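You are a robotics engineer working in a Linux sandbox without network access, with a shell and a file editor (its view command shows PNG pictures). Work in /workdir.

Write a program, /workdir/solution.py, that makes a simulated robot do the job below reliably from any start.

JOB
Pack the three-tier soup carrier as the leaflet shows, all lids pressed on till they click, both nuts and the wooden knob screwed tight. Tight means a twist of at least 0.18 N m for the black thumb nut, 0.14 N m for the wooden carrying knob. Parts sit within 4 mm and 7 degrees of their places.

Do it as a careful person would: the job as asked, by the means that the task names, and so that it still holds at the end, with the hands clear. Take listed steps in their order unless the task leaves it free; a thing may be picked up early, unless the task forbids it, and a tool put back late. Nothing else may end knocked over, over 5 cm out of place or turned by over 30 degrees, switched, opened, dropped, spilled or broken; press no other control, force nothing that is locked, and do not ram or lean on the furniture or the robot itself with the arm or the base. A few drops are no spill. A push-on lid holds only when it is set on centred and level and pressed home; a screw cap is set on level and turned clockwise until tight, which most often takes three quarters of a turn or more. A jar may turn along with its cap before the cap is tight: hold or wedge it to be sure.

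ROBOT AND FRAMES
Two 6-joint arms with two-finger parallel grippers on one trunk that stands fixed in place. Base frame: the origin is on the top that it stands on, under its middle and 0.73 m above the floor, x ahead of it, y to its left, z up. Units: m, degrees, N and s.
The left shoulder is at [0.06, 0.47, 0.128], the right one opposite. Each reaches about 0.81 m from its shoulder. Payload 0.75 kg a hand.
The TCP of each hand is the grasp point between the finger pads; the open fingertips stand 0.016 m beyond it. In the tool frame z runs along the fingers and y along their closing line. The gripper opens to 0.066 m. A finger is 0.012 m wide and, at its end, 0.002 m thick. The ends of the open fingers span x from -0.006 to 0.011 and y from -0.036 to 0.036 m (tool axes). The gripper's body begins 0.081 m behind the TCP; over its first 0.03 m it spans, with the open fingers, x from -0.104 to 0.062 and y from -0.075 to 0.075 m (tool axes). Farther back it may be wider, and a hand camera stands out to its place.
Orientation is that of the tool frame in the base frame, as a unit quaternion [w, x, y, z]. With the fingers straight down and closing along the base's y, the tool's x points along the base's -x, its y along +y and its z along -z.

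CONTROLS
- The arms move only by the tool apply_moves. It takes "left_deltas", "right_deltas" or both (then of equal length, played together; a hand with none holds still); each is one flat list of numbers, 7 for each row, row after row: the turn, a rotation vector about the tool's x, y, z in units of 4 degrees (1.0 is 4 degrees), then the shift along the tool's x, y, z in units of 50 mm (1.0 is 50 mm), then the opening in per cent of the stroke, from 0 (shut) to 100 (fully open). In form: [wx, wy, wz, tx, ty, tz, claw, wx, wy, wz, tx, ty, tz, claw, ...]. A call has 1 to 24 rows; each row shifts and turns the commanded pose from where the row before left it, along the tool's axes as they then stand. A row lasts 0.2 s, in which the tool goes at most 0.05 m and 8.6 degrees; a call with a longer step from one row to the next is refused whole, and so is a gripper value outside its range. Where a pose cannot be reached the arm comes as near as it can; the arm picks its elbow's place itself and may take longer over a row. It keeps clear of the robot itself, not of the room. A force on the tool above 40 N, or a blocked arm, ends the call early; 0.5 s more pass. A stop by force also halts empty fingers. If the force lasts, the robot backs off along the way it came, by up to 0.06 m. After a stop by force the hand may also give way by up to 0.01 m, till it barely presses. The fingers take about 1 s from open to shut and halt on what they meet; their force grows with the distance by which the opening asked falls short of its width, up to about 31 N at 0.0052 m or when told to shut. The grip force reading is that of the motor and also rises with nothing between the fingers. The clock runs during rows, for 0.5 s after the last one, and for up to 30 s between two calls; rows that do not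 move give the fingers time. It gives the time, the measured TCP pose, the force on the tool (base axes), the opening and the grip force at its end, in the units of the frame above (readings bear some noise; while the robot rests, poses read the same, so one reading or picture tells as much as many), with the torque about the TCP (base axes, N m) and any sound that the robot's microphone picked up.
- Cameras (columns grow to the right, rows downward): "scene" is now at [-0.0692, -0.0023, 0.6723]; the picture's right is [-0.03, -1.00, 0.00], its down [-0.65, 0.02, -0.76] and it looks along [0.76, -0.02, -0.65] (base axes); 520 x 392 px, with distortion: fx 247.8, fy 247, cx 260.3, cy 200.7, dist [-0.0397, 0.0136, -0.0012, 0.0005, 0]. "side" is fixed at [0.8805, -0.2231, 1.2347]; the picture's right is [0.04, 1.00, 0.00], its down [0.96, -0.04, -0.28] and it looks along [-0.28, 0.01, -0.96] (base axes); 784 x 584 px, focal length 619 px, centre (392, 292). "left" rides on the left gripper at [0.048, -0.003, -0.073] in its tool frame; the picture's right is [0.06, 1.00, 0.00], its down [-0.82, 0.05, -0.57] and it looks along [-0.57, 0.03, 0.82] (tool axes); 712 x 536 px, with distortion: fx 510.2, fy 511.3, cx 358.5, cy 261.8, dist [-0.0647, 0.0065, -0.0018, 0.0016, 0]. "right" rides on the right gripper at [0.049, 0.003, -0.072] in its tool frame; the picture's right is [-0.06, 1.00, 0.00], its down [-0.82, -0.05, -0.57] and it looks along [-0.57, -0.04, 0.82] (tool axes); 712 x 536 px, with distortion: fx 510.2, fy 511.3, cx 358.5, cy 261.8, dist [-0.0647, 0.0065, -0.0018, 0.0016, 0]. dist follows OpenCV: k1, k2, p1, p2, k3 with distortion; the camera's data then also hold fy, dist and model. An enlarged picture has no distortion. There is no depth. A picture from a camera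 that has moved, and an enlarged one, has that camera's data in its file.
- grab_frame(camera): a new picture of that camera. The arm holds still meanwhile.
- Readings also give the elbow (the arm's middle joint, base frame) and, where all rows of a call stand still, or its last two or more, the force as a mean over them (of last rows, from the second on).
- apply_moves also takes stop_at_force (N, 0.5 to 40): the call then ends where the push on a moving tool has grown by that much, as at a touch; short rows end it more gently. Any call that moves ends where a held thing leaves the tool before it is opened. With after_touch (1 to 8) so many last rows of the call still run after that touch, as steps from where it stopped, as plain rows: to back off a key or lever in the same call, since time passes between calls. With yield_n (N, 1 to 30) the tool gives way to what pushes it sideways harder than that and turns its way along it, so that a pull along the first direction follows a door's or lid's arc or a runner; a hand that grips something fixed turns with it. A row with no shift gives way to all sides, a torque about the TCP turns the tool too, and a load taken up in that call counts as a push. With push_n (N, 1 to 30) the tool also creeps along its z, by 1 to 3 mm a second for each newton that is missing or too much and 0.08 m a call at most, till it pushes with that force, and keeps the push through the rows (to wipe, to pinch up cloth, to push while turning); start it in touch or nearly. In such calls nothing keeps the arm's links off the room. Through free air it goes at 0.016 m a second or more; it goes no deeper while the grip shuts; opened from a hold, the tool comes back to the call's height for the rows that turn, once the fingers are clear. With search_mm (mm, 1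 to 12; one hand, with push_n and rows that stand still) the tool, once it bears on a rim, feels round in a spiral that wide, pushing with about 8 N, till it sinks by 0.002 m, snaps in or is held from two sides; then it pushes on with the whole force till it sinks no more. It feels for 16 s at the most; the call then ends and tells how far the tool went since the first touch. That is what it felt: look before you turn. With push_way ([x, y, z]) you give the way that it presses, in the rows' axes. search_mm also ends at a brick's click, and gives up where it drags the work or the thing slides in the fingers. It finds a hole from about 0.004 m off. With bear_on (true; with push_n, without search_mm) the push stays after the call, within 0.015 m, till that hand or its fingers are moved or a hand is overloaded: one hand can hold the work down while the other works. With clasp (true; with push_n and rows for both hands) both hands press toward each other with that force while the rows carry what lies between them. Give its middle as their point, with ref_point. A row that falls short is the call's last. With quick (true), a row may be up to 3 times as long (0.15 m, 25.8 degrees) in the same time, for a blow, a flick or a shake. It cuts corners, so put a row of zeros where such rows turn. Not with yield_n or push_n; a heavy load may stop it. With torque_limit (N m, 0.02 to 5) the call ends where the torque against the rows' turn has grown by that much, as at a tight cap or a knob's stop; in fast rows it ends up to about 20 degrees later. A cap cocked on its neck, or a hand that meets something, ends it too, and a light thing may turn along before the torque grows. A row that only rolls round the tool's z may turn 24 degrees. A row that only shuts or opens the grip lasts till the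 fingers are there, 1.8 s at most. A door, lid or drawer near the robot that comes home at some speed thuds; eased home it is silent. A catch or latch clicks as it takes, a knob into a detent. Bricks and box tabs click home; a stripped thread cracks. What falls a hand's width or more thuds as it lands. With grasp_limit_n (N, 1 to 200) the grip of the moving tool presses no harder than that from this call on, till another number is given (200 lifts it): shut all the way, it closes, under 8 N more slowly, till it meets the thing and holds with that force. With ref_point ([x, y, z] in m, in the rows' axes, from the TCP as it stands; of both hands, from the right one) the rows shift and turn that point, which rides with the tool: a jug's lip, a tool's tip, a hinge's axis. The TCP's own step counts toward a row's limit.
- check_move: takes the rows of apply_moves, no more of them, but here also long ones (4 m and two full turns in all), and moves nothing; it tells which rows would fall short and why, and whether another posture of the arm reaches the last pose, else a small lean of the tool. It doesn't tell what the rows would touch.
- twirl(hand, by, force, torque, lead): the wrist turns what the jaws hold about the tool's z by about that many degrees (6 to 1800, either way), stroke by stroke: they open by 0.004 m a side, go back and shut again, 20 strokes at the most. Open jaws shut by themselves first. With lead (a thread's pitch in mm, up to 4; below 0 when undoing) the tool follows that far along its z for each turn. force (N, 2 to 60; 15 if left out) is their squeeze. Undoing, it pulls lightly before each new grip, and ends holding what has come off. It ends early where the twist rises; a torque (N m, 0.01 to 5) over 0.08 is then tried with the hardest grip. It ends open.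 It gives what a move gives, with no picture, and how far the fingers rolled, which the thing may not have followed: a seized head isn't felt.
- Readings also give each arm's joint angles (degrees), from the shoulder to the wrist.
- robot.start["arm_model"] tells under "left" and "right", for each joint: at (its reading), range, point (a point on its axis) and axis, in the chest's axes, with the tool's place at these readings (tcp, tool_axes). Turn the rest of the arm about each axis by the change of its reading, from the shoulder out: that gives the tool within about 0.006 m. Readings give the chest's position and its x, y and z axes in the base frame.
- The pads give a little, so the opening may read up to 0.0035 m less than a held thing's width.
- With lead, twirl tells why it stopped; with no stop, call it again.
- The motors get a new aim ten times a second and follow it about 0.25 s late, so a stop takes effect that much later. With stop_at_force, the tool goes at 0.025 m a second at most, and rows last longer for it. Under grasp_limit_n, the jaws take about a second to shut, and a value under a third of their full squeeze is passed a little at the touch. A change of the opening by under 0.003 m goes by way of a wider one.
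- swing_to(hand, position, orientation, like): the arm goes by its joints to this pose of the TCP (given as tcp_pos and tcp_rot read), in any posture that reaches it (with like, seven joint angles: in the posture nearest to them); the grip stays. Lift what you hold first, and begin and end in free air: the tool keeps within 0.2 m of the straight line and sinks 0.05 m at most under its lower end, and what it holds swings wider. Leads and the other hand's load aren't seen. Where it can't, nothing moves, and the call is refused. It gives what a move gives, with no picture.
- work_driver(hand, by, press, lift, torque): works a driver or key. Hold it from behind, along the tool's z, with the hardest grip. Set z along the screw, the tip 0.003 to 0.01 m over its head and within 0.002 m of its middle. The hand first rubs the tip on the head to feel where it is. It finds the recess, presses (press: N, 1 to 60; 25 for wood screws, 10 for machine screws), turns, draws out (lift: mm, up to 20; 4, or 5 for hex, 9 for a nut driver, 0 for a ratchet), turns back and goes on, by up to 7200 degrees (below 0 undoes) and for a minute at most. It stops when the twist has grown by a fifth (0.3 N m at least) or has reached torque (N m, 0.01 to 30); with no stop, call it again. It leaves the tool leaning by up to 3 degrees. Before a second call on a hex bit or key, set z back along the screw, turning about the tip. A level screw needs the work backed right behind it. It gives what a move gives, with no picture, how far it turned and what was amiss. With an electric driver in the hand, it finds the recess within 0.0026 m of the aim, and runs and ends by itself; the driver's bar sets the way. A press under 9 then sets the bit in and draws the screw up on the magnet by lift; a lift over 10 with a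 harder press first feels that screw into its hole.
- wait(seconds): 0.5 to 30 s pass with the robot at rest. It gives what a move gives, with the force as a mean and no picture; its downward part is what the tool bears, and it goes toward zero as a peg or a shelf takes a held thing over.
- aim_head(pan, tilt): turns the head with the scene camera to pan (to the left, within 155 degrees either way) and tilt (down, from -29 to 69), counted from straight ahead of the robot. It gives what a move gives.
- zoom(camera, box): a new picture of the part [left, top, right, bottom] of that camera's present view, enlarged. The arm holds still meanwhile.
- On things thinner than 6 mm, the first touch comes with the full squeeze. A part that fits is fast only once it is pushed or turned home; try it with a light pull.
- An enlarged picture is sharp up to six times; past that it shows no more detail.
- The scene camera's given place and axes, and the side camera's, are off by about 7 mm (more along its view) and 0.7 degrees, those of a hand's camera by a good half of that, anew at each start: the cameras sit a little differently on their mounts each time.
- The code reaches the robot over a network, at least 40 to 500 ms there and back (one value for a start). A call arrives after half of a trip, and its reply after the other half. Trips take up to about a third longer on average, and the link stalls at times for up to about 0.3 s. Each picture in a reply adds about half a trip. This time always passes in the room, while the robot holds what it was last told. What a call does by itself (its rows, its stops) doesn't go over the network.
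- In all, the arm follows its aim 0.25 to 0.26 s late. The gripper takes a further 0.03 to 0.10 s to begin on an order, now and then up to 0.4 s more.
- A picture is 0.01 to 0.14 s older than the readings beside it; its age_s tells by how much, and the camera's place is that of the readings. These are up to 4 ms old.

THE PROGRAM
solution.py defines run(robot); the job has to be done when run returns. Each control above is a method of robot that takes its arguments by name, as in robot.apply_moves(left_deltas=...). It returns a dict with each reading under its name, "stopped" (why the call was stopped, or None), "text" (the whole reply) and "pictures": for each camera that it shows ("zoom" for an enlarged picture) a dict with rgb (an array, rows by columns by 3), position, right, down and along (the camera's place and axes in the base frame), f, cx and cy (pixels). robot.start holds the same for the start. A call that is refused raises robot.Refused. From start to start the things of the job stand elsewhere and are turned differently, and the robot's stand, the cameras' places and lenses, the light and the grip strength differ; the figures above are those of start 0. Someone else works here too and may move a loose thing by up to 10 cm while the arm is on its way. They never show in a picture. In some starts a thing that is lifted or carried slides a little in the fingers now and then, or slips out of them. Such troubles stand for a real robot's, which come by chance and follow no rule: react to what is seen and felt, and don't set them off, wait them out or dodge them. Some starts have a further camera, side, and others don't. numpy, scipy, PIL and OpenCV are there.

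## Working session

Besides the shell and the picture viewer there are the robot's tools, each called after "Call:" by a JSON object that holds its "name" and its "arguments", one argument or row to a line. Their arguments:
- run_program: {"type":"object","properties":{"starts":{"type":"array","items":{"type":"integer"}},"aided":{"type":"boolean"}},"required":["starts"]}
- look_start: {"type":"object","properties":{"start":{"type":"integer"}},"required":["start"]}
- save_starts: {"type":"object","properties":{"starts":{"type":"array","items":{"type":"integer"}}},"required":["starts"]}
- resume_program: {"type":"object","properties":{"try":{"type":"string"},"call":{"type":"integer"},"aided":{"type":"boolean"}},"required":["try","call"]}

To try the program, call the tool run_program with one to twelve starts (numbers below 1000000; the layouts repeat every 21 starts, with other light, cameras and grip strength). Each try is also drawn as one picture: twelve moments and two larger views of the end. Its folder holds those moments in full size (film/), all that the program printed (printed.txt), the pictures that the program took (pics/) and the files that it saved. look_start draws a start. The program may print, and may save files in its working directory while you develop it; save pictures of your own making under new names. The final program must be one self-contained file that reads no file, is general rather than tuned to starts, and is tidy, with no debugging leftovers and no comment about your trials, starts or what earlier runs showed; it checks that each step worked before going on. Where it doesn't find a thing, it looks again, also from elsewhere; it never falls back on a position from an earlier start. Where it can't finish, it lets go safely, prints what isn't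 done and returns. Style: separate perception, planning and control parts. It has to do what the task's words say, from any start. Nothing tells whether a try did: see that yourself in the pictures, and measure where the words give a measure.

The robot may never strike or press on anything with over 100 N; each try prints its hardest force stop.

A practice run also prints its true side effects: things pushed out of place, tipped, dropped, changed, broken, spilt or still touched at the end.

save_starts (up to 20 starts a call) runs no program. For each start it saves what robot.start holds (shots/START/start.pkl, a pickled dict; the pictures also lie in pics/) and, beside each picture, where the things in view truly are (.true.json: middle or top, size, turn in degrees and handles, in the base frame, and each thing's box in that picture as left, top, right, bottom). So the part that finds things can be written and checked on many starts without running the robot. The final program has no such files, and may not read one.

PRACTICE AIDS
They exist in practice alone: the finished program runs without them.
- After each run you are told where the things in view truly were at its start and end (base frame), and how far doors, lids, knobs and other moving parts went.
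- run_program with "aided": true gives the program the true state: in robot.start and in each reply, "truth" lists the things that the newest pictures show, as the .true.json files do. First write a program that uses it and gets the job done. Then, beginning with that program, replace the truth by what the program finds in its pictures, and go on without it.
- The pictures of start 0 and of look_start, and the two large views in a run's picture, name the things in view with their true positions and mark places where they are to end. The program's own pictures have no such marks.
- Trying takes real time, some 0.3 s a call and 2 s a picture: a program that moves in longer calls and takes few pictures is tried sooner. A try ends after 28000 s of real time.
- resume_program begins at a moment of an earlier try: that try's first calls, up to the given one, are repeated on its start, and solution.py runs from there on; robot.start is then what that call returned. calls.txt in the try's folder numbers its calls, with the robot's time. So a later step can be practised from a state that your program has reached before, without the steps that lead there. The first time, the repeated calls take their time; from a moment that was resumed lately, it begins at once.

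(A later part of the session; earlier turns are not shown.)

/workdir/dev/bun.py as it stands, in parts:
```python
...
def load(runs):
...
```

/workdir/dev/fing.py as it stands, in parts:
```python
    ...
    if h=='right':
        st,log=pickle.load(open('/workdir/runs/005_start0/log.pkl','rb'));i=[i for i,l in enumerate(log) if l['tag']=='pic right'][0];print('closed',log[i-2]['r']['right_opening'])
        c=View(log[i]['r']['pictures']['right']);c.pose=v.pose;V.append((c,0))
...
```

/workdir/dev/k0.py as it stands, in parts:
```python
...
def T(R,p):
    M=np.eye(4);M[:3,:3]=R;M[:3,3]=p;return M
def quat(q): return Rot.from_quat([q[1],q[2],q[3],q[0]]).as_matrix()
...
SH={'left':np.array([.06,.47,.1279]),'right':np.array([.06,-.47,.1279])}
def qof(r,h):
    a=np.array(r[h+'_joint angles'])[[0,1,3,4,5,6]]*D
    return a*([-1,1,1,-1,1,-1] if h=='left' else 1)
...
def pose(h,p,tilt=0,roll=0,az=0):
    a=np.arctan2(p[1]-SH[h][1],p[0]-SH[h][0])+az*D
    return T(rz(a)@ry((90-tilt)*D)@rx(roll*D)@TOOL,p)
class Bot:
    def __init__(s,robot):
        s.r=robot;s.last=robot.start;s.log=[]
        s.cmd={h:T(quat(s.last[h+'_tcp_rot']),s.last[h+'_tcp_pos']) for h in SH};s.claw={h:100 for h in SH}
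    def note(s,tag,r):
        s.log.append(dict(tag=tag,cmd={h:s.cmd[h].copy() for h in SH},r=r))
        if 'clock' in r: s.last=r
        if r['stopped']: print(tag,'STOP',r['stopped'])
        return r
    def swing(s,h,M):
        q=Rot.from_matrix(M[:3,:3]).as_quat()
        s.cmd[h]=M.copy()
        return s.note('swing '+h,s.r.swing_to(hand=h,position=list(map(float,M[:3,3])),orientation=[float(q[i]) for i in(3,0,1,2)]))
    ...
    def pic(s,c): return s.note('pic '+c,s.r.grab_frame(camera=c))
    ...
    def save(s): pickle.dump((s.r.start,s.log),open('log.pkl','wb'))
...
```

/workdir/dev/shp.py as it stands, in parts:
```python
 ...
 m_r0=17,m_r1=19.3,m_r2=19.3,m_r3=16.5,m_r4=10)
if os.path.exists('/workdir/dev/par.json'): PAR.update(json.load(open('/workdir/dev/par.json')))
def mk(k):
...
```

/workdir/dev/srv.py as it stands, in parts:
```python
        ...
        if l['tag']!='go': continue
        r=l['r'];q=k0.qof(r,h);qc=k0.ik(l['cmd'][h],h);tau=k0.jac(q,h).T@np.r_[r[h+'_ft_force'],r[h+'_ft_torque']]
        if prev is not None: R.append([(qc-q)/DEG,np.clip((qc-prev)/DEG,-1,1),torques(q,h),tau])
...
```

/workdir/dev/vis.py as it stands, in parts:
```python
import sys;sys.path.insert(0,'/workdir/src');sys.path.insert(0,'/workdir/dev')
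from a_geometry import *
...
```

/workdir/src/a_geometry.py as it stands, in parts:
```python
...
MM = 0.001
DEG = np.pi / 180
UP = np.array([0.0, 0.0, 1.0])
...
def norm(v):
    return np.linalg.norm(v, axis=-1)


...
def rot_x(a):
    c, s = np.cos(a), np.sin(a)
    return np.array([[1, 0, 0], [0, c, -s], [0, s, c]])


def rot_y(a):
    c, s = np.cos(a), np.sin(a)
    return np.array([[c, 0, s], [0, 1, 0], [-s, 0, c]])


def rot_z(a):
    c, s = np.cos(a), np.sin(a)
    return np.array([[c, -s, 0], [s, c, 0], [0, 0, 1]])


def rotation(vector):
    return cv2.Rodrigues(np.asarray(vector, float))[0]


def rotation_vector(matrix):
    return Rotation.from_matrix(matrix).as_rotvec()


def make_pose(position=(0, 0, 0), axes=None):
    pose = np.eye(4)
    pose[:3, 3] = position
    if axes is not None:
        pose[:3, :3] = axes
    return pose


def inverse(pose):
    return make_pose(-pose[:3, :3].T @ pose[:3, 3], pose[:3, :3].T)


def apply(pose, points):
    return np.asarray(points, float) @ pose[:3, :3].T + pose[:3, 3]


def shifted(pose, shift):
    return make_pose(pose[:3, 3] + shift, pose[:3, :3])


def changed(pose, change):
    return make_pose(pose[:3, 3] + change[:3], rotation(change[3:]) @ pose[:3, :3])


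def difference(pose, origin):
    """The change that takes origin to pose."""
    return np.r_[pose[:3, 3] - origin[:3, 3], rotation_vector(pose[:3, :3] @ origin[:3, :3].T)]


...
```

```bash
cd /workdir
cat > src/b_kinematics.py <<'EOF'
from a_geometry import *

# -----------------------------------------------------------------------------
# The arms' links
# -----------------------------------------------------------------------------

UPPER_ARM = np.array([0.05955, 0.0, 0.3])
FOREARM = 0.3
WRIST_TO_TCP = 0.19974
TOOL_AXES = rot_y(np.pi / 2)
JOINT_LOW = np.array([-120, -95, 27, -150, -95, -172]) * DEG
JOINT_HIGH = np.array([120, 68, 168, 150, 121, 172]) * DEG


class Chain:
    """The nominal kinematics of one arm, with the same joint signs on both sides."""

    def __init__(self, shoulder):
        self.shoulder = np.array(shoulder, float)

    def links(self, q):
        """The tool's pose, and a point on and the direction of each joint's axis."""
        waist = rot_z(q[0])
        upper = waist @ rot_y(q[1])
        fore = upper @ rot_y(q[2] - np.pi / 2)
        rolled = fore @ rot_x(q[3])
        hand = rolled @ rot_y(q[4])
        elbow = self.shoulder + upper @ UPPER_ARM
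        wrist = elbow + fore[:, 0] * FOREARM
        tool = make_pose(wrist + hand[:, 0] * WRIST_TO_TCP, hand @ rot_x(q[5]) @ TOOL_AXES)
        points = np.array([self.shoulder, self.shoulder, elbow, wrist, wrist, wrist])
        axes = np.array([UP, waist[:, 1], waist[:, 1], fore[:, 0], rolled[:, 1], hand[:, 0]])
        return tool, points, axes

    def tool(self, q):
        return self.links(q)[0]

    def jacobian(self, q):
        tool, points, axes = self.links(q)
        return np.vstack([np.cross(axes, tool[:3, 3] - points).T, axes.T])

    def weight_torques(self, q, load=None):
        """The torque of gravity on each joint; load is (mass, place in the tool frame)."""
        tool, points, axes = self.links(q)
        masses = [(0.8, 0.3 * points[1] + 0.7 * points[2], 2), (0.85, 0.4 * points[2] + 0.6 * points[3], 3),
                  (0.95, apply(tool, [-0.012, 0, -0.13]), 6)]
        if load is not None:
            masses.append((load[0], apply(tool, load[1]), 6))
        torques = np.zeros(6)
        for mass, place, count in masses:
            arms = place - points[:count]
            torques[:count] += 9.81 * mass * (arms[:, 0] * axes[:count, 1] - arms[:, 1] * axes[:count, 0])
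        return torques

    def joints(self, tool):
        """The elbow-up joint angles for a tool pose, or None if it is out of reach."""
        hand = tool[:3, :3] @ TOOL_AXES.T
        wrist = tool[:3, 3] - hand[:, 0] * WRIST_TO_TCP - self.shoulder
        span, upper = norm(wrist), norm(UPPER_ARM)
        if not 0.05 < span < upper + FOREARM:
            return None
        crook = np.arctan2(UPPER_ARM[0], UPPER_ARM[2])
        waist = np.arctan2(wrist[1], wrist[0])
        lift = np.arccos((upper ** 2 + span ** 2 - FOREARM ** 2) / (2 * upper * span))
        shoulder = np.arctan2(norm(wrist[:2]), wrist[2]) - lift - crook
        elbow = np.arccos((span ** 2 - upper ** 2 - FOREARM ** 2) / (2 * upper * FOREARM)) + crook
        rest = (rot_z(waist) @ rot_y(shoulder + elbow - np.pi / 2)).T @ hand
        return np.array([waist, shoulder, elbow, np.arctan2(rest[1, 0], -rest[2, 0]),
                         np.arccos(np.clip(rest[0, 0], -1, 1)), np.arctan2(rest[0, 1], rest[0, 2])])
EOF
cat > dev/arm0.py <<'EOF'
import sys;sys.path.insert(0,'/workdir/src');sys.path.insert(0,'/workdir/dev')
from b_kinematics import *
import k0,pickle
CAL=dict(left=[0.581,0.352,0.602,-1.799,-3.651,3.002,0,-0.018,-0.129,-0.163,0.085,0.274,-13.58,2.854,2.958,-0.032,0.041,0.064],right=[0.9,-0.154,0.227,-3.172,-0.44,3.542,0.0,0.003,-0.035,-0.041,-0.2,0.452,-1.817,2.747,0.827,-0.539,0.133,0.098])
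class A:
    def __init__(s,b,h):
        s.b=b;s.h=h;s.c=Chain(k0.SH[h]);s.x=np.array(CAL[h]);s.qc=k0.ik(b.cmd[h],h);s.way=np.zeros(6);s.claw=100
        s.B=make_pose(k0.SH[h]+s.x[12:15]*MM,rotation(s.x[15:18]*DEG))@make_pose(-k0.SH[h])
    @property
    def q(s):
        r=s.b.last;q=k0.qof(r,s.h);M=make_pose(r[s.h+'_tcp_pos'],k0.quat(r[s.h+'_tcp_rot']));w=np.array([10]*3+[.7]*3)
        J=s.c.jacobian(q)*w[:,None];return q+np.linalg.solve(J.T@J+np.eye(6),J.T@(difference(M,s.c.tool(q))*w))
    def off(s,q): return (s.x[:6]+s.x[6:12]*s.c.weight_torques(q))*DEG
    def tool(s): q=s.q;return s.B@s.c.tool(q+s.off(q))
    def ik(s,M): q=s.c.joints(inverse(s.B)@M);return q-s.off(q)
    def lag(s,q,way):
        t=s.c.weight_torques(q)
        return (way*(np.array([.1,.15,.1,.22,.2,.2])+np.array([0,.085,.085,0,0,0])*abs(t))-np.array([0,.125,.12,.7,.9,0])*t)*DEG
    def rows(s,Q,relax=0):
        prev=s.q;C=[]
        for q in Q:
            s.way=np.where(abs(q-prev)>.02*DEG,np.sign(q-prev),0);prev=q;C.append(q+s.lag(q,s.way))
        if relax: C+=[C[-1]]*(relax-1)+[q+s.lag(q,0*s.way)]
        R=[]
        for c in C:
            X=inverse(s.c.tool(s.qc))@s.c.tool(c);s.qc=c;R+=[*(rotation_vector(X[:3,:3])/4/DEG),*(X[:3,3]/.05),s.claw]
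        s.b.cmd[s.h]=s.c.tool(s.qc)
        return [float(v) for v in R]
    def count(s,M): d=difference(M,s.tool());return int(max(norm(d[:3])/.028,abs(s.ik(M)-s.q).max()/5/DEG,norm(d[3:])/6/DEG))+1
    def path(s,M,n,line=False):
        if line: M0=s.tool();d=difference(M,M0);return [s.ik(changed(M0,d*(i+1)/n)) for i in range(n)]
        q=s.q;return [q+(s.ik(M)-q)*(i+1)/n for i in range(n)]
def go(tg,n=1,relax=0,line=False,tag='go',**kw):
    n=max([n]+[a.count(M) for a,M in tg.items()]);P={a:a.path(M,n,line) for a,M in tg.items()}
    for i in range(0,n,20):
        b=list(tg)[0].b;q0={a.h:a.q for a in tg}
        r=b.note(tag,b.r.apply_moves(**{a.h+'_deltas':a.rows(P[a][i:i+20],relax if i+20>=n else 0) for a in tg},**kw))
        b.log[-1].update(q0=q0,qd={a.h:P[a][i:i+20][-1] for a in tg},qc={a.h:a.qc for a in tg},q={a.h:a.q for a in tg},err={a.h:difference(a.tool(),M) for a,M in tg.items()})
    return r
EOF
cat > solution.py <<'EOF'
import sys,time; sys.path.insert(0,'/workdir/dev')
from arm0 import *
from k0 import Bot,pose
np.set_printoptions(precision=1,suppress=True,linewidth=200)
def run(robot):
    b=Bot(robot)
    b.swing('left',pose('left',[.35,.40,.28]));b.swing('right',pose('right',[.35,-.40,.28]))
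    L,R=A(b,'left'),A(b,'right');rng=np.random.default_rng(0)
    if robot.start['right_tcp_pos'][1]>-.5:
        for k in range(14):
            d=rng.uniform(.46,.53);z=rng.uniform(.1,.2);ti=rng.uniform(0,10)
            if k%4==3: d+=.12;ti+=35
            ro=rng.uniform(-60,60)
            tg={L:pose('left',[.06+d,.45,z],ti,ro),R:pose('right',[.06+d,-.4,z],ti,ro)};rl=2*(k%2)
            go({a:shifted(M,[-.06,rng.uniform(-.05,.05),.06]) for a,M in tg.items()},tag='away')
            go({a:shifted(M,[0,0,.03]) for a,M in tg.items()},relax=rl,tag=f'hover{rl}')
            go(tg,3,relax=rl,line=True,tag=f'down{rl}')
            for i in range(2): go(tg,relax=rl,tag=f'fix{i}{rl}')
            tg={a:shifted(M,[*rng.uniform(-.002,.002,2),-.003]) for a,M in tg.items()}
            go(tg,relax=rl,tag=f'small{rl}')
            go({a:shifted(M,[0,0,-.008]) for a,M in tg.items()},3,relax=rl,line=True,tag=f'insert{rl}')
            go({a:shifted(M,[0,0,.005]) for a,M in tg.items()},3,relax=rl,line=True,tag=f'up{rl}')
    else:
        go({L:pose('left',[.45,.45,.4],75),R:pose('right',[.45,-.4,.4],75)})
        for c in(100,70,45,20,0):
            L.claw=R.claw=c;go({L:L.tool(),R:R.tool()},4);b.pic('left');b.pic('right');print(b.last['right_opening'],end=' ')
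        L.claw=R.claw=50
        G={L:pose('left',[.51,.024,.155],45),R:pose('right',[.51,-.124,.155],40)}
        G={a:M@make_pose([-.0035,0,-.006]) for a,M in G.items()}
        def rep(t):
            print(t,*[(b.log[-1]['err'][h][:3]*1e3,b.last[h+'_ft_force'],b.last[h+'_opening']) for h in b.log[-1]['err']],[(t['centre'],t['yaw'],t['tilt']) for t in b.last['truth'] if 'frame' in t['name']])
        go({a:shifted(M,[0,0,.07]) for a,M in G.items()});go(G,line=True);go(G);rep('at');b.pic('side')
        L.claw=R.claw=0;go(G,6);rep('shut');b.pic('left');b.pic('right')
        go({a:shifted(M,[0,0,.015]) for a,M in G.items()},4,line=True);rep('up')
        go({a:shifted(M,[0,0,.03]) for a,M in G.items()},4,line=True);b.pic('side');go({a:shifted(M,[0,0,.035]) for a,M in G.items()},1,line=True);rep('up')
        go({a:shifted(M,[-.09,.04,.03]) for a,M in G.items()},8,line=True);rep('over')
        go({a:shifted(M,[-.09,.04,0.012]) for a,M in G.items()},4,line=True);rep('down')
        go({a:shifted(M,[-.09,.04,0]) for a,M in G.items()},4,line=True);rep('down')
        L.claw=R.claw=50;go({a:a.tool() for a in G},5);rep('open')
        go({a:shifted(M,[-.09,.04,0.08]) for a,M in G.items()},line=True);rep('up')
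    b.save()
EOF
```

```text
(no output)
```

Call:
{"name": "run_program", "arguments": {
  "starts": [0,7],
  "aided": true
}}

```text
start 0: the program ran to its end; ended at 44 s after 34 calls; force stops 0; side effects: none; picture: runs/007_start0/film.png
truly, at the start (base frame, m): carrier frame middle [0.51, -0.05, 0.093], turned 90.0 degrees; blue tin middle [0.445, -0.41, 0.034], turned 90.0 degrees; green tin middle [0.63, -0.45, 0.034], turned -112.0 degrees; red soup tin middle [0.372, 0.348, 0.034], turned -65.0 degrees; mini roll middle [0.371, -0.11, 0.015], turned -133.0 degrees; mini roll middle [0.441, -0.202, 0.024], turned 17.0 degrees; mini roll middle [0.715, -0.258, 0.015], turned 21.0 degrees; mini roll middle [0.326, -0.276, 0.015], turned 127.0 degrees; chutney pot middle [0.582, -0.276, 0.024], turned -179.0 degrees; oil phial middle [0.667, 0.199, 0.028], turned 148.0 degrees; chutney pot middle [0.555, -0.204, 0.024], turned 90.0 degrees; oil phial middle [0.505, 0.239, 0.028], turned 171.0 degrees; carrier yoke middle [0.467, 0.143, 0.026], turned 180.0 degrees; carrier spoon middle [0.544, 0.217, 0.083], turned 90.0 degrees; chutney lid middle [0.664, -0.118, 0.008], turned 25.0 degrees; chutney lid middle [0.64, -0.203, 0.017], turned 90.0 degrees
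truly, at the end (base frame, m): carrier frame middle [0.419, -0.009, 0.093], turned 89.0 degrees; blue tin middle [0.445, -0.41, 0.034], turned 90.0 degrees; green tin middle [0.63, -0.45, 0.034], turned -112.0 degrees; red soup tin middle [0.372, 0.348, 0.034], turned -65.0 degrees; mini roll middle [0.371, -0.11, 0.015], turned -133.0 degrees; mini roll middle [0.441, -0.202, 0.024], turned 17.0 degrees; mini roll middle [0.715, -0.258, 0.015], turned 21.0 degrees; mini roll middle [0.326, -0.276, 0.015], turned 127.0 degrees; chutney pot middle [0.582, -0.276, 0.024], turned -179.0 degrees; oil phial middle [0.667, 0.199, 0.028], turned 148.0 degrees; chutney pot middle [0.555, -0.204, 0.024], turned 90.0 degrees; oil phial middle [0.505, 0.239, 0.028], turned 171.0 degrees; carrier yoke middle [0.467, 0.143, 0.026], turned 180.0 degrees; carrier spoon middle [0.544, 0.217, 0.083], turned 90.0 degrees; chutney lid middle [0.664, -0.118, 0.008], turned 25.0 degrees; chutney lid middle [0.64, -0.203, 0.017], turned 90.0 degrees
0.0659 0.0459 0.03 0.0129 0.0 at (array([-0.3, -0.9, -0.6]), [-9.2, 8.7, -1.9], 0.0329) (array([ 0.6,  0.5, -1. ]), [-7.6, -5.2, -1.3], 0.0329) [([0.51, -0.05, 0.093], 90.0, 0)]
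shut (array([ 0.6, -0. , -0.2]), [8.7, -7.8, 0.7], 0.0104) (array([0.2, 0.9, 0.6]), [-6.0, -4.0, -0.9], 0.0104) [([0.51, -0.05, 0.094], 90.0, 0)]
up (array([ -0.8,   0.3, -10.9]), [2.9, -2.5, -11.6], 0.0104) (array([-1.2,  1.5, -9.6]), [3.3, 2.6, -10.3], 0.0104) [([0.508, -0.05, 0.098], 90.0, 0)]
up (array([  0.7,  -0.1, -10.8]), [3.1, -3.3, -9.4], 0.0104) (array([-0.3,  1.4, -9.5]), [1.9, 2.1, -10.1], 0.0104) [([0.509, -0.05, 0.118], 90.0, 0)]
over (array([ 0.3,  0.5, -9.9]), [9.5, -10.2, -4.3], 0.0104) (array([-2.5,  2.1, -9.2]), [8.5, 11.2, -3.1], 0.0104) [([0.418, -0.009, 0.114], 89.0, 0)]
down (array([-0.9,  0.1, -7.3]), [1.6, 0.2, -0.3], 0.0104) (array([-3.5,  1.6, -5.6]), [0.2, 1.2, 0.0], 0.0104) [([0.418, -0.009, 0.097], 89.0, 1)]
down (array([1.7, 1.2, 0.2]), [-0.3, 1.6, 9.2], 0.0104) (array([-1.5,  2.6,  2.8]), [-2.1, 1.1, 8.8], 0.0104) [([0.419, -0.009, 0.093], 89.0, 0)]
open (array([ 0.1, -0.6,  0.4]), [1.7, -2.1, 0.2], 0.0333) (array([ 0.3, -0.2, -1.3]), [1.0, 0.9, 0.1], 0.0333) [([0.419, -0.009, 0.093], 89.0, 0)]
up (array([ 1.6, -0.6,  2.3]), [1.5, -0.9, -5.2], 0.0333) (array([0. , 1.1, 2. ]), [0.9, 1.0, -3.6], 0.0333) [([0.419, -0.009, 0.093], 89.0, 0)]

start 7: the program crashed; ended at 105 s after 75 calls; force stops 0; side effects: none; picture: runs/007_start7/film.png
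truly, at the start (base frame, m): carrier frame middle [0.516, -0.037, 0.093], turned 96.0 degrees; blue tin middle [0.445, -0.41, 0.034], turned 90.0 degrees; green tin middle [0.645, -0.452, 0.034], turned -24.0 degrees; red soup tin middle [0.445, 0.308, 0.034], turned 90.0 degrees; mini roll middle [0.347, -0.309, 0.018], turned -180.0 degrees; mini roll middle [0.402, -0.205, 0.024], turned 90.0 degrees; mini roll middle [0.537, -0.286, 0.024], turned 178.0 degrees; mini roll middle [0.605, -0.284, 0.024], turned -123.0 degrees; chutney pot middle [0.306, -0.428, 0.015], turned -22.0 degrees; oil phial middle [0.492, 0.145, 0.028], turned -98.0 degrees; chutney pot middle [0.537, -0.184, 0.024], turned 170.0 degrees; oil phial middle [0.272, 0.238, 0.019], turned 136.0 degrees; carrier yoke middle [0.465, 0.105, 0.026], turned -180.0 degrees; carrier spoon middle [0.541, 0.18, 0.083], turned 90.0 degrees; chutney lid middle [0.699, -0.105, 0.008], turned 105.0 degrees; chutney lid middle [0.671, -0.018, 0.008], turned 138.0 degrees
truly, at the end (base frame, m): carrier frame middle [0.516, -0.037, 0.093], turned 96.0 degrees; blue tin middle [0.445, -0.41, 0.034], turned 90.0 degrees; green tin middle [0.645, -0.452, 0.034], turned -24.0 degrees; red soup tin middle [0.445, 0.308, 0.034], turned 90.0 degrees; mini roll middle [0.347, -0.309, 0.018], turned -180.0 degrees; mini roll middle [0.402, -0.205, 0.024], turned 90.0 degrees; mini roll middle [0.537, -0.286, 0.024], turned 178.0 degrees; mini roll middle [0.605, -0.284, 0.024], turned -123.0 degrees; chutney pot middle [0.306, -0.428, 0.015], turned -22.0 degrees; oil phial middle [0.492, 0.145, 0.028], turned -98.0 degrees; chutney pot middle [0.537, -0.184, 0.024], turned 170.0 degrees; oil phial middle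 [0.272, 0.238, 0.019], turned 136.0 degrees; carrier yoke middle [0.465, 0.105, 0.026], turned -180.0 degrees; carrier spoon middle [0.541, 0.18, 0.083], turned 90.0 degrees; chutney lid middle [0.699, -0.105, 0.008], turned 105.0 degrees; chutney lid middle [0.671, -0.018, 0.008], turned 138.0 degrees
Traceback (most recent call last):
  File "solution.py", line 16, in run
    go({a:shifted(M,[0,0,.03]) for a,M in tg.items()},relax=rl,tag=f'hover{rl}')
    ~~^^^^^^^^^^^^^^^^^^^^^^^^^^^^^^^^^^^^^^^^^^^^^^^^^^^^^^^^^^^^^^^^^^^^^^^^^^
  File "/workdir/dev/arm0.py", line 34, in go
    n=max([n]+[a.count(M) for a,M in tg.items()]);P={a:a.path(M,n,line) for a,M in tg.items()}
               ~~~~~~~^^^
  File "/workdir/dev/arm0.py", line 29, in count
    def count(s,M): d=difference(M,s.tool());return int(max(norm(d[:3])/.028,abs(s.ik(M)-s.q).max()/5/DEG,norm(d[3:])/6/DEG))+1
                                                                                 ~~~~^^^
  File "/workdir/dev/arm0.py", line 15, in ik
    def ik(s,M): q=s.c.joints(inverse(s.B)@M);return q-s.off(q)
                                                       ~~~~~^^^
  File "/workdir/dev/arm0.py", line 13, in off
    def off(s,q): return (s.x[:6]+s.x[6:12]*s.c.weight_torques(q))*DEG
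                                            ~~~~~~~~~~~~~~~~~~^^^
  File "/workdir/src/b_kinematics.py", line 44, in weight_torques
    tool, points, axes = self.links(q)
                         ~~~~~~~~~~^^^
  File "/workdir/src/b_kinematics.py", line 23, in links
    waist = rot_z(q[0])
                  ~^^^
TypeError: 'NoneType' object is not subscriptable
```

```bash
cd /workdir; ls; ls src dev runs v | head -120; wc -l src/* dev/*.py
```

```text
dev
mont.py
pics
runs
shots
solution.py
src
start0
v
dev:
__pycache__
arm0.py
bun.pkl
bun.py
cal1.pkl
cal1.py
cal2.py
cal3.py
dims.py
fing.pkl
fing.py
fing2.py
hough.py
k0.py
ov.py
par.json
shp.py
srv.py
vis.py

runs:
002_start0
003_start0
004_start0
004_start7
005_start0
006_start0
007_start0
007_start7

src:
__pycache__
a_geometry.py
b_kinematics.py

v:
a.png
b.png
side0.png
side1.png
side2.png
      0 src/__pycache__
    261 src/a_geometry.py
     69 src/b_kinematics.py
     39 dev/arm0.py
     91 dev/bun.py
     16 dev/cal1.py
     30 dev/cal2.py
     24 dev/cal3.py
     36 dev/dims.py
     20 dev/fing.py
     25 dev/fing2.py
     26 dev/hough.py
     77 dev/k0.py
      5 dev/ov.py
     24 dev/shp.py
     14 dev/srv.py
     87 dev/vis.py
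    844 totalwc: src/__pycache__: Is a directory
```

```bash
cd /workdir; cat src/a_geometry.py src/b_kinematics.py
```

```text
"""Packs the three-tier soup carrier.

The file has five parts: geometry, perception, planning, control and the job.
Lengths are in metres and angles in radians; shapes are drawn in millimetres.
A pose is a 4 x 4 matrix, and a small change of one is (shift, turn) in base axes.
"""
import itertools

import cv2
import numpy as np
from scipy.spatial import ConvexHull
from scipy.spatial.transform import Rotation

MM = 0.001
DEG = np.pi / 180
UP = np.array([0.0, 0.0, 1.0])
SIDES = ("left", "right")


# =============================================================================
# Geometry: poses and solids
# =============================================================================

def norm(v):
    return np.linalg.norm(v, axis=-1)


def unit(v):
    return v / np.maximum(norm(v), 1e-12)[..., None]


def wrap(angle, period=2 * np.pi):
    return (angle + period / 2) % period - period / 2


def skew(v):
    return np.array([[0, -v[2], v[1]], [v[2], 0, -v[0]], [-v[1], v[0], 0]])


def rot_x(a):
    c, s = np.cos(a), np.sin(a)
    return np.array([[1, 0, 0], [0, c, -s], [0, s, c]])


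def rot_y(a):
    c, s = np.cos(a), np.sin(a)
    return np.array([[c, 0, s], [0, 1, 0], [-s, 0, c]])


def rot_z(a):
    c, s = np.cos(a), np.sin(a)
    return np.array([[c, -s, 0], [s, c, 0], [0, 0, 1]])


def rotation(vector):
    return cv2.Rodrigues(np.asarray(vector, float))[0]


def rotation_vector(matrix):
    return Rotation.from_matrix(matrix).as_rotvec()


def make_pose(position=(0, 0, 0), axes=None):
    pose = np.eye(4)
    pose[:3, 3] = position
    if axes is not None:
        pose[:3, :3] = axes
    return pose


def inverse(pose):
    return make_pose(-pose[:3, :3].T @ pose[:3, 3], pose[:3, :3].T)


def apply(pose, points):
    return np.asarray(points, float) @ pose[:3, :3].T + pose[:3, 3]


def shifted(pose, shift):
    return make_pose(pose[:3, 3] + shift, pose[:3, :3])


def changed(pose, change):
    return make_pose(pose[:3, 3] + change[:3], rotation(change[3:]) @ pose[:3, :3])


def difference(pose, origin):
    """The change that takes origin to pose."""
    return np.r_[pose[:3, 3] - origin[:3, 3], rotation_vector(pose[:3, :3] @ origin[:3, :3].T)]


def lever(arm):
    """Maps a change of one pose to that of another, fixed to it at the end of arm."""
    matrix = np.eye(6)
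    matrix[:3, 3:] = -skew(arm)
    return matrix


def yaw_of(pose):
    return np.arctan2(pose[1, 0], pose[0, 0])


def tilt_of(pose):
    return np.arccos(np.clip(pose[2, 2], -1, 1))


def along_line(a, b, step):
    count = max(int(norm(b - a) / step), 1)
    return a + (np.arange(count)[:, None] + 0.5) / count * (b - a)


class Lathe:
    """A solid of revolution about z; its (radius, height) profile runs anticlockwise."""

    def __init__(self, profile, at=(0, 0)):
        self.profile = np.array(profile, float) * MM
        self.at = np.array([*at, 0.0]) * MM
        self.spans = np.roll(self.profile, -1, 0) - self.profile
        self.normals = unit(self.spans[:, ::-1] * [1, -1])
        radius, heights = self.profile[:, 0].max(), self.profile[:, 1]
        self.low = self.at + [-radius, -radius, heights.min()]
        self.high = self.at + [radius, radius, heights.max()]

    def edges(self, eye, step):
        """Yields points and tangents of the outlines and creases seen from eye."""
        eye = eye - self.at
        reach, bearing = np.hypot(eye[0], eye[1]), np.arctan2(eye[1], eye[0])
        for i, (r, z) in enumerate(self.profile):
            before, after = self.normals[i - 1], self.normals[i]
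            if r > 0:
                a = np.linspace(0, 2 * np.pi, max(int(2 * np.pi * r / step), 12), endpoint=False)
                out = reach * np.cos(a - bearing) - r
                seen = [n[0] * out + n[1] * (eye[2] - z) > 0 for n in (before, after)]
                convex = before[0] * after[1] > before[1] * after[0]
                a = a[(seen[0] ^ seen[1]) & convex | seen[0] & seen[1] & (before @ after < 0.75)]
                c, s = np.cos(a), np.sin(a)
                yield np.c_[r * c, r * s, z + 0 * a] + self.at, np.c_[-s, c, 0 * a]
            if after[0] > 0.01:
                grazing = (r - after[1] * (eye[2] - z) / after[0]) / max(reach, 1e-9)
                if abs(grazing) < 1:
                    for a in bearing + np.arccos(grazing) * np.array([1, -1]):
                        plane = np.array([[np.cos(a), np.sin(a), 0], UP])
                        start, span = self.profile[i] @ plane + self.at, self.spans[i] @ plane
                        points = along_line(start, start + span, step)
                        yield points, np.tile(unit(span), (len(points), 1))

    def hides(self, eye, points):
        """Tells for each point whether its line to the eye cuts the solid."""
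        p, d = (points - self.at)[:, None], (eye - points)[:, None]
        (r, z), (dr, dz) = self.profile.T, self.spans.T
        flat = np.abs(dz) < 1e-9
        slope = dr / np.where(flat, 1, dz)
        r0, r1 = r + slope * (p[..., 2] - z), slope * d[..., 2]
        dd, pd, pp = (np.sum(u[..., :2] * v[..., :2], -1) for u, v in ((d, d), (p, d), (p, p)))
        a, b, c = dd - r1 * r1, pd - r0 * r1, pp - r0 * r0
        with np.errstate(invalid="ignore", divide="ignore"):
            t = (z - p[..., 2]) / d[..., 2]
            share = (np.sqrt(pp + t * (2 * pd + t * dd)) - r) / dr
            cut = flat & (t > 0) & (t < 1) & (share >= 0) & (share <= 1)
            root = np.sqrt(b * b - a * c)
            for t in ((-b - root) / a, (-b + root) / a):
                share = (p[..., 2] + t * d[..., 2] - z) / dz
                cut |= ~flat & (t > 0) & (t < 1) & (share >= 0) & (share <= 1)
        return cut.any(1)

    def distance(self, points):
        """Signed distance of each point from the surface."""
        p = points - self.at
        p = np.c_[norm(p[:, :2]), p[:, 2]][:, None] - self.profile
        share = np.clip(np.sum(p * self.spans, -1) / np.sum(self.spans ** 2, -1), 0, 1)
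        gaps = norm(p - share[..., None] * self.spans)
        on_axis = self.profile[:, 0] + np.abs(self.spans[:, 0]) == 0
        share = p[..., 1] / (self.spans[:, 1] + 1e-15)
        crossings = (share >= 0) & (share < 1) & (share * self.spans[:, 0] > p[..., 0])
        return gaps[:, ~on_axis].min(1) * (1 - 2 * (crossings.sum(1) % 2))


class Hull:
    """The convex solid around some corners."""

    def __init__(self, corners):
        self.corners = np.array(corners, float) * MM
        self.low, self.high = self.corners.min(0), self.corners.max(0)
        hull = ConvexHull(self.corners)
        self.planes = np.unique(hull.equations.round(7), axis=0)
        ends, faces = [], []
        for i, (triangle, neighbours) in enumerate(zip(hull.simplices, hull.neighbors)):
            for k, j in enumerate(neighbours):
                if i < j and hull.equations[i, :3] @ hull.equations[j, :3] < 0.99999:
                    ends.append(self.corners[np.delete(triangle, k)])
                    faces.append(hull.equations[[i, j]])
        self.ends, self.faces = np.array(ends), np.array(faces)
        self.sharp = np.sum(self.faces[:, 0, :3] * self.faces[:, 1, :3], 1) < 0.75

    def edges(self, eye, step):
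        seen = (self.faces @ np.r_[eye, 1] > 0).sum(1)
        for a, b in self.ends[(seen == 1) | (seen == 2) & self.sharp]:
            points = along_line(a, b, step)
            yield points, np.tile(unit(b - a), (len(points), 1))

    def hides(self, eye, points, margin=0.0):
        start = points @ self.planes[:, :3].T + self.planes[:, 3] - margin
        rate = (eye - points) @ self.planes[:, :3].T + 1e-15
        t = -start / rate
        return np.where(rate < 0, t, 0).max(1, initial=0) < np.where(rate > 0, t, 1).min(1, initial=1)

    def distance(self, points):
        return (points @ self.planes[:, :3].T + self.planes[:, 3]).max(1)


def box(xs, ys, zs):
    return Hull(list(itertools.product(xs, ys, zs)))


def tube(inner, outer, bottom, top, at=(0, 0)):
    return Lathe([(inner, bottom), (outer, bottom), (outer, top), (inner, top)], at)


class Shape:
    """A union of solids."""

    def __init__(self, *solids):
        self.solids = solids
        self.low = np.min([s.low for s in solids], 0)
        self.high = np.max([s.high for s in solids], 0)
        self.middle = (self.low + self.high) / 2
        self.radius = norm(self.high - self.low) / 2

    def edges(self, pose, eye, step):
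        pieces = [e for s in self.solids for e in s.edges(apply(inverse(pose), eye), step)]
        points, tangents = (np.vstack(column) for column in zip(*pieces))
        return apply(pose, points), tangents @ pose[:3, :3].T

    def hides(self, pose, eye, points, **margin):
        back = inverse(pose)
        eye, points = apply(back, eye), apply(back, points)
        rays = unit(points - eye)
        hidden = np.zeros(len(points), bool)

        def near(thing):
            middle = (thing.low + thing.high) / 2 - eye
            size = norm(thing.high - thing.low) / 2 + 2 * sum(margin.values())
            return (middle @ middle - (rays @ middle) ** 2 < size ** 2) & ~hidden

        if near(self).any():
            for solid in self.solids:
                test = near(solid)
                if test.any():
                    hidden[test] = solid.hides(eye, points[test] - 0.6 * MM * rays[test], **margin)
        return hidden

    def distance(self, pose, points, limit):
        """The least distance of the points from the shape, or limit if they are farther off."""
        points = apply(inverse(pose), points)
        points = points[np.all((points > self.low - limit) & (points < self.high + limit), 1)]
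        least = limit
        for solid in self.solids if len(points) else ():
            near = points[np.all((points > solid.low - limit) & (points < solid.high + limit), 1)]
            if len(near):
                least = min(least, solid.distance(near).min())
        return least
from a_geometry import *

# -----------------------------------------------------------------------------
# The arms' links
# -----------------------------------------------------------------------------

UPPER_ARM = np.array([0.05955, 0.0, 0.3])
FOREARM = 0.3
WRIST_TO_TCP = 0.19974
TOOL_AXES = rot_y(np.pi / 2)
JOINT_LOW = np.array([-120, -95, 27, -150, -95, -172]) * DEG
JOINT_HIGH = np.array([120, 68, 168, 150, 121, 172]) * DEG


class Chain:
    """The nominal kinematics of one arm, with the same joint signs on both sides."""

    def __init__(self, shoulder):
        self.shoulder = np.array(shoulder, float)

    def links(self, q):
        """The tool's pose, and a point on and the direction of each joint's axis."""
        waist = rot_z(q[0])
        upper = waist @ rot_y(q[1])
        fore = upper @ rot_y(q[2] - np.pi / 2)
        rolled = fore @ rot_x(q[3])
        hand = rolled @ rot_y(q[4])
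        elbow = self.shoulder + upper @ UPPER_ARM
        wrist = elbow + fore[:, 0] * FOREARM
        tool = make_pose(wrist + hand[:, 0] * WRIST_TO_TCP, hand @ rot_x(q[5]) @ TOOL_AXES)
        points = np.array([self.shoulder, self.shoulder, elbow, wrist, wrist, wrist])
        axes = np.array([UP, waist[:, 1], waist[:, 1], fore[:, 0], rolled[:, 1], hand[:, 0]])
        return tool, points, axes

    def tool(self, q):
        return self.links(q)[0]

    def jacobian(self, q):
        tool, points, axes = self.links(q)
        return np.vstack([np.cross(axes, tool[:3, 3] - points).T, axes.T])

    def weight_torques(self, q, load=None):
        """The torque of gravity on each joint; load is (mass, place in the tool frame)."""
        tool, points, axes = self.links(q)
        masses = [(0.8, 0.3 * points[1] + 0.7 * points[2], 2), (0.85, 0.4 * points[2] + 0.6 * points[3], 3),
                  (0.95, apply(tool, [-0.012, 0, -0.13]), 6)]
        if load is not None:
            masses.append((load[0], apply(tool, load[1]), 6))
        torques = np.zeros(6)
        for mass, place, count in masses:
            arms = place - points[:count]
            torques[:count] += 9.81 * mass * (arms[:, 0] * axes[:count, 1] - arms[:, 1] * axes[:count, 0])
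        return torques

    def joints(self, tool):
        """The elbow-up joint angles for a tool pose, or None if it is out of reach."""
        hand = tool[:3, :3] @ TOOL_AXES.T
        wrist = tool[:3, 3] - hand[:, 0] * WRIST_TO_TCP - self.shoulder
        span, upper = norm(wrist), norm(UPPER_ARM)
        if not 0.05 < span < upper + FOREARM:
            return None
        crook = np.arctan2(UPPER_ARM[0], UPPER_ARM[2])
        waist = np.arctan2(wrist[1], wrist[0])
        lift = np.arccos((upper ** 2 + span ** 2 - FOREARM ** 2) / (2 * upper * span))
        shoulder = np.arctan2(norm(wrist[:2]), wrist[2]) - lift - crook
        elbow = np.arccos((span ** 2 - upper ** 2 - FOREARM ** 2) / (2 * upper * FOREARM)) + crook
        rest = (rot_z(waist) @ rot_y(shoulder + elbow - np.pi / 2)).T @ hand
        return np.array([waist, shoulder, elbow, np.arctan2(rest[1, 0], -rest[2, 0]),
                         np.arccos(np.clip(rest[0, 0], -1, 1)), np.arctan2(rest[0, 1], rest[0, 2])])
```

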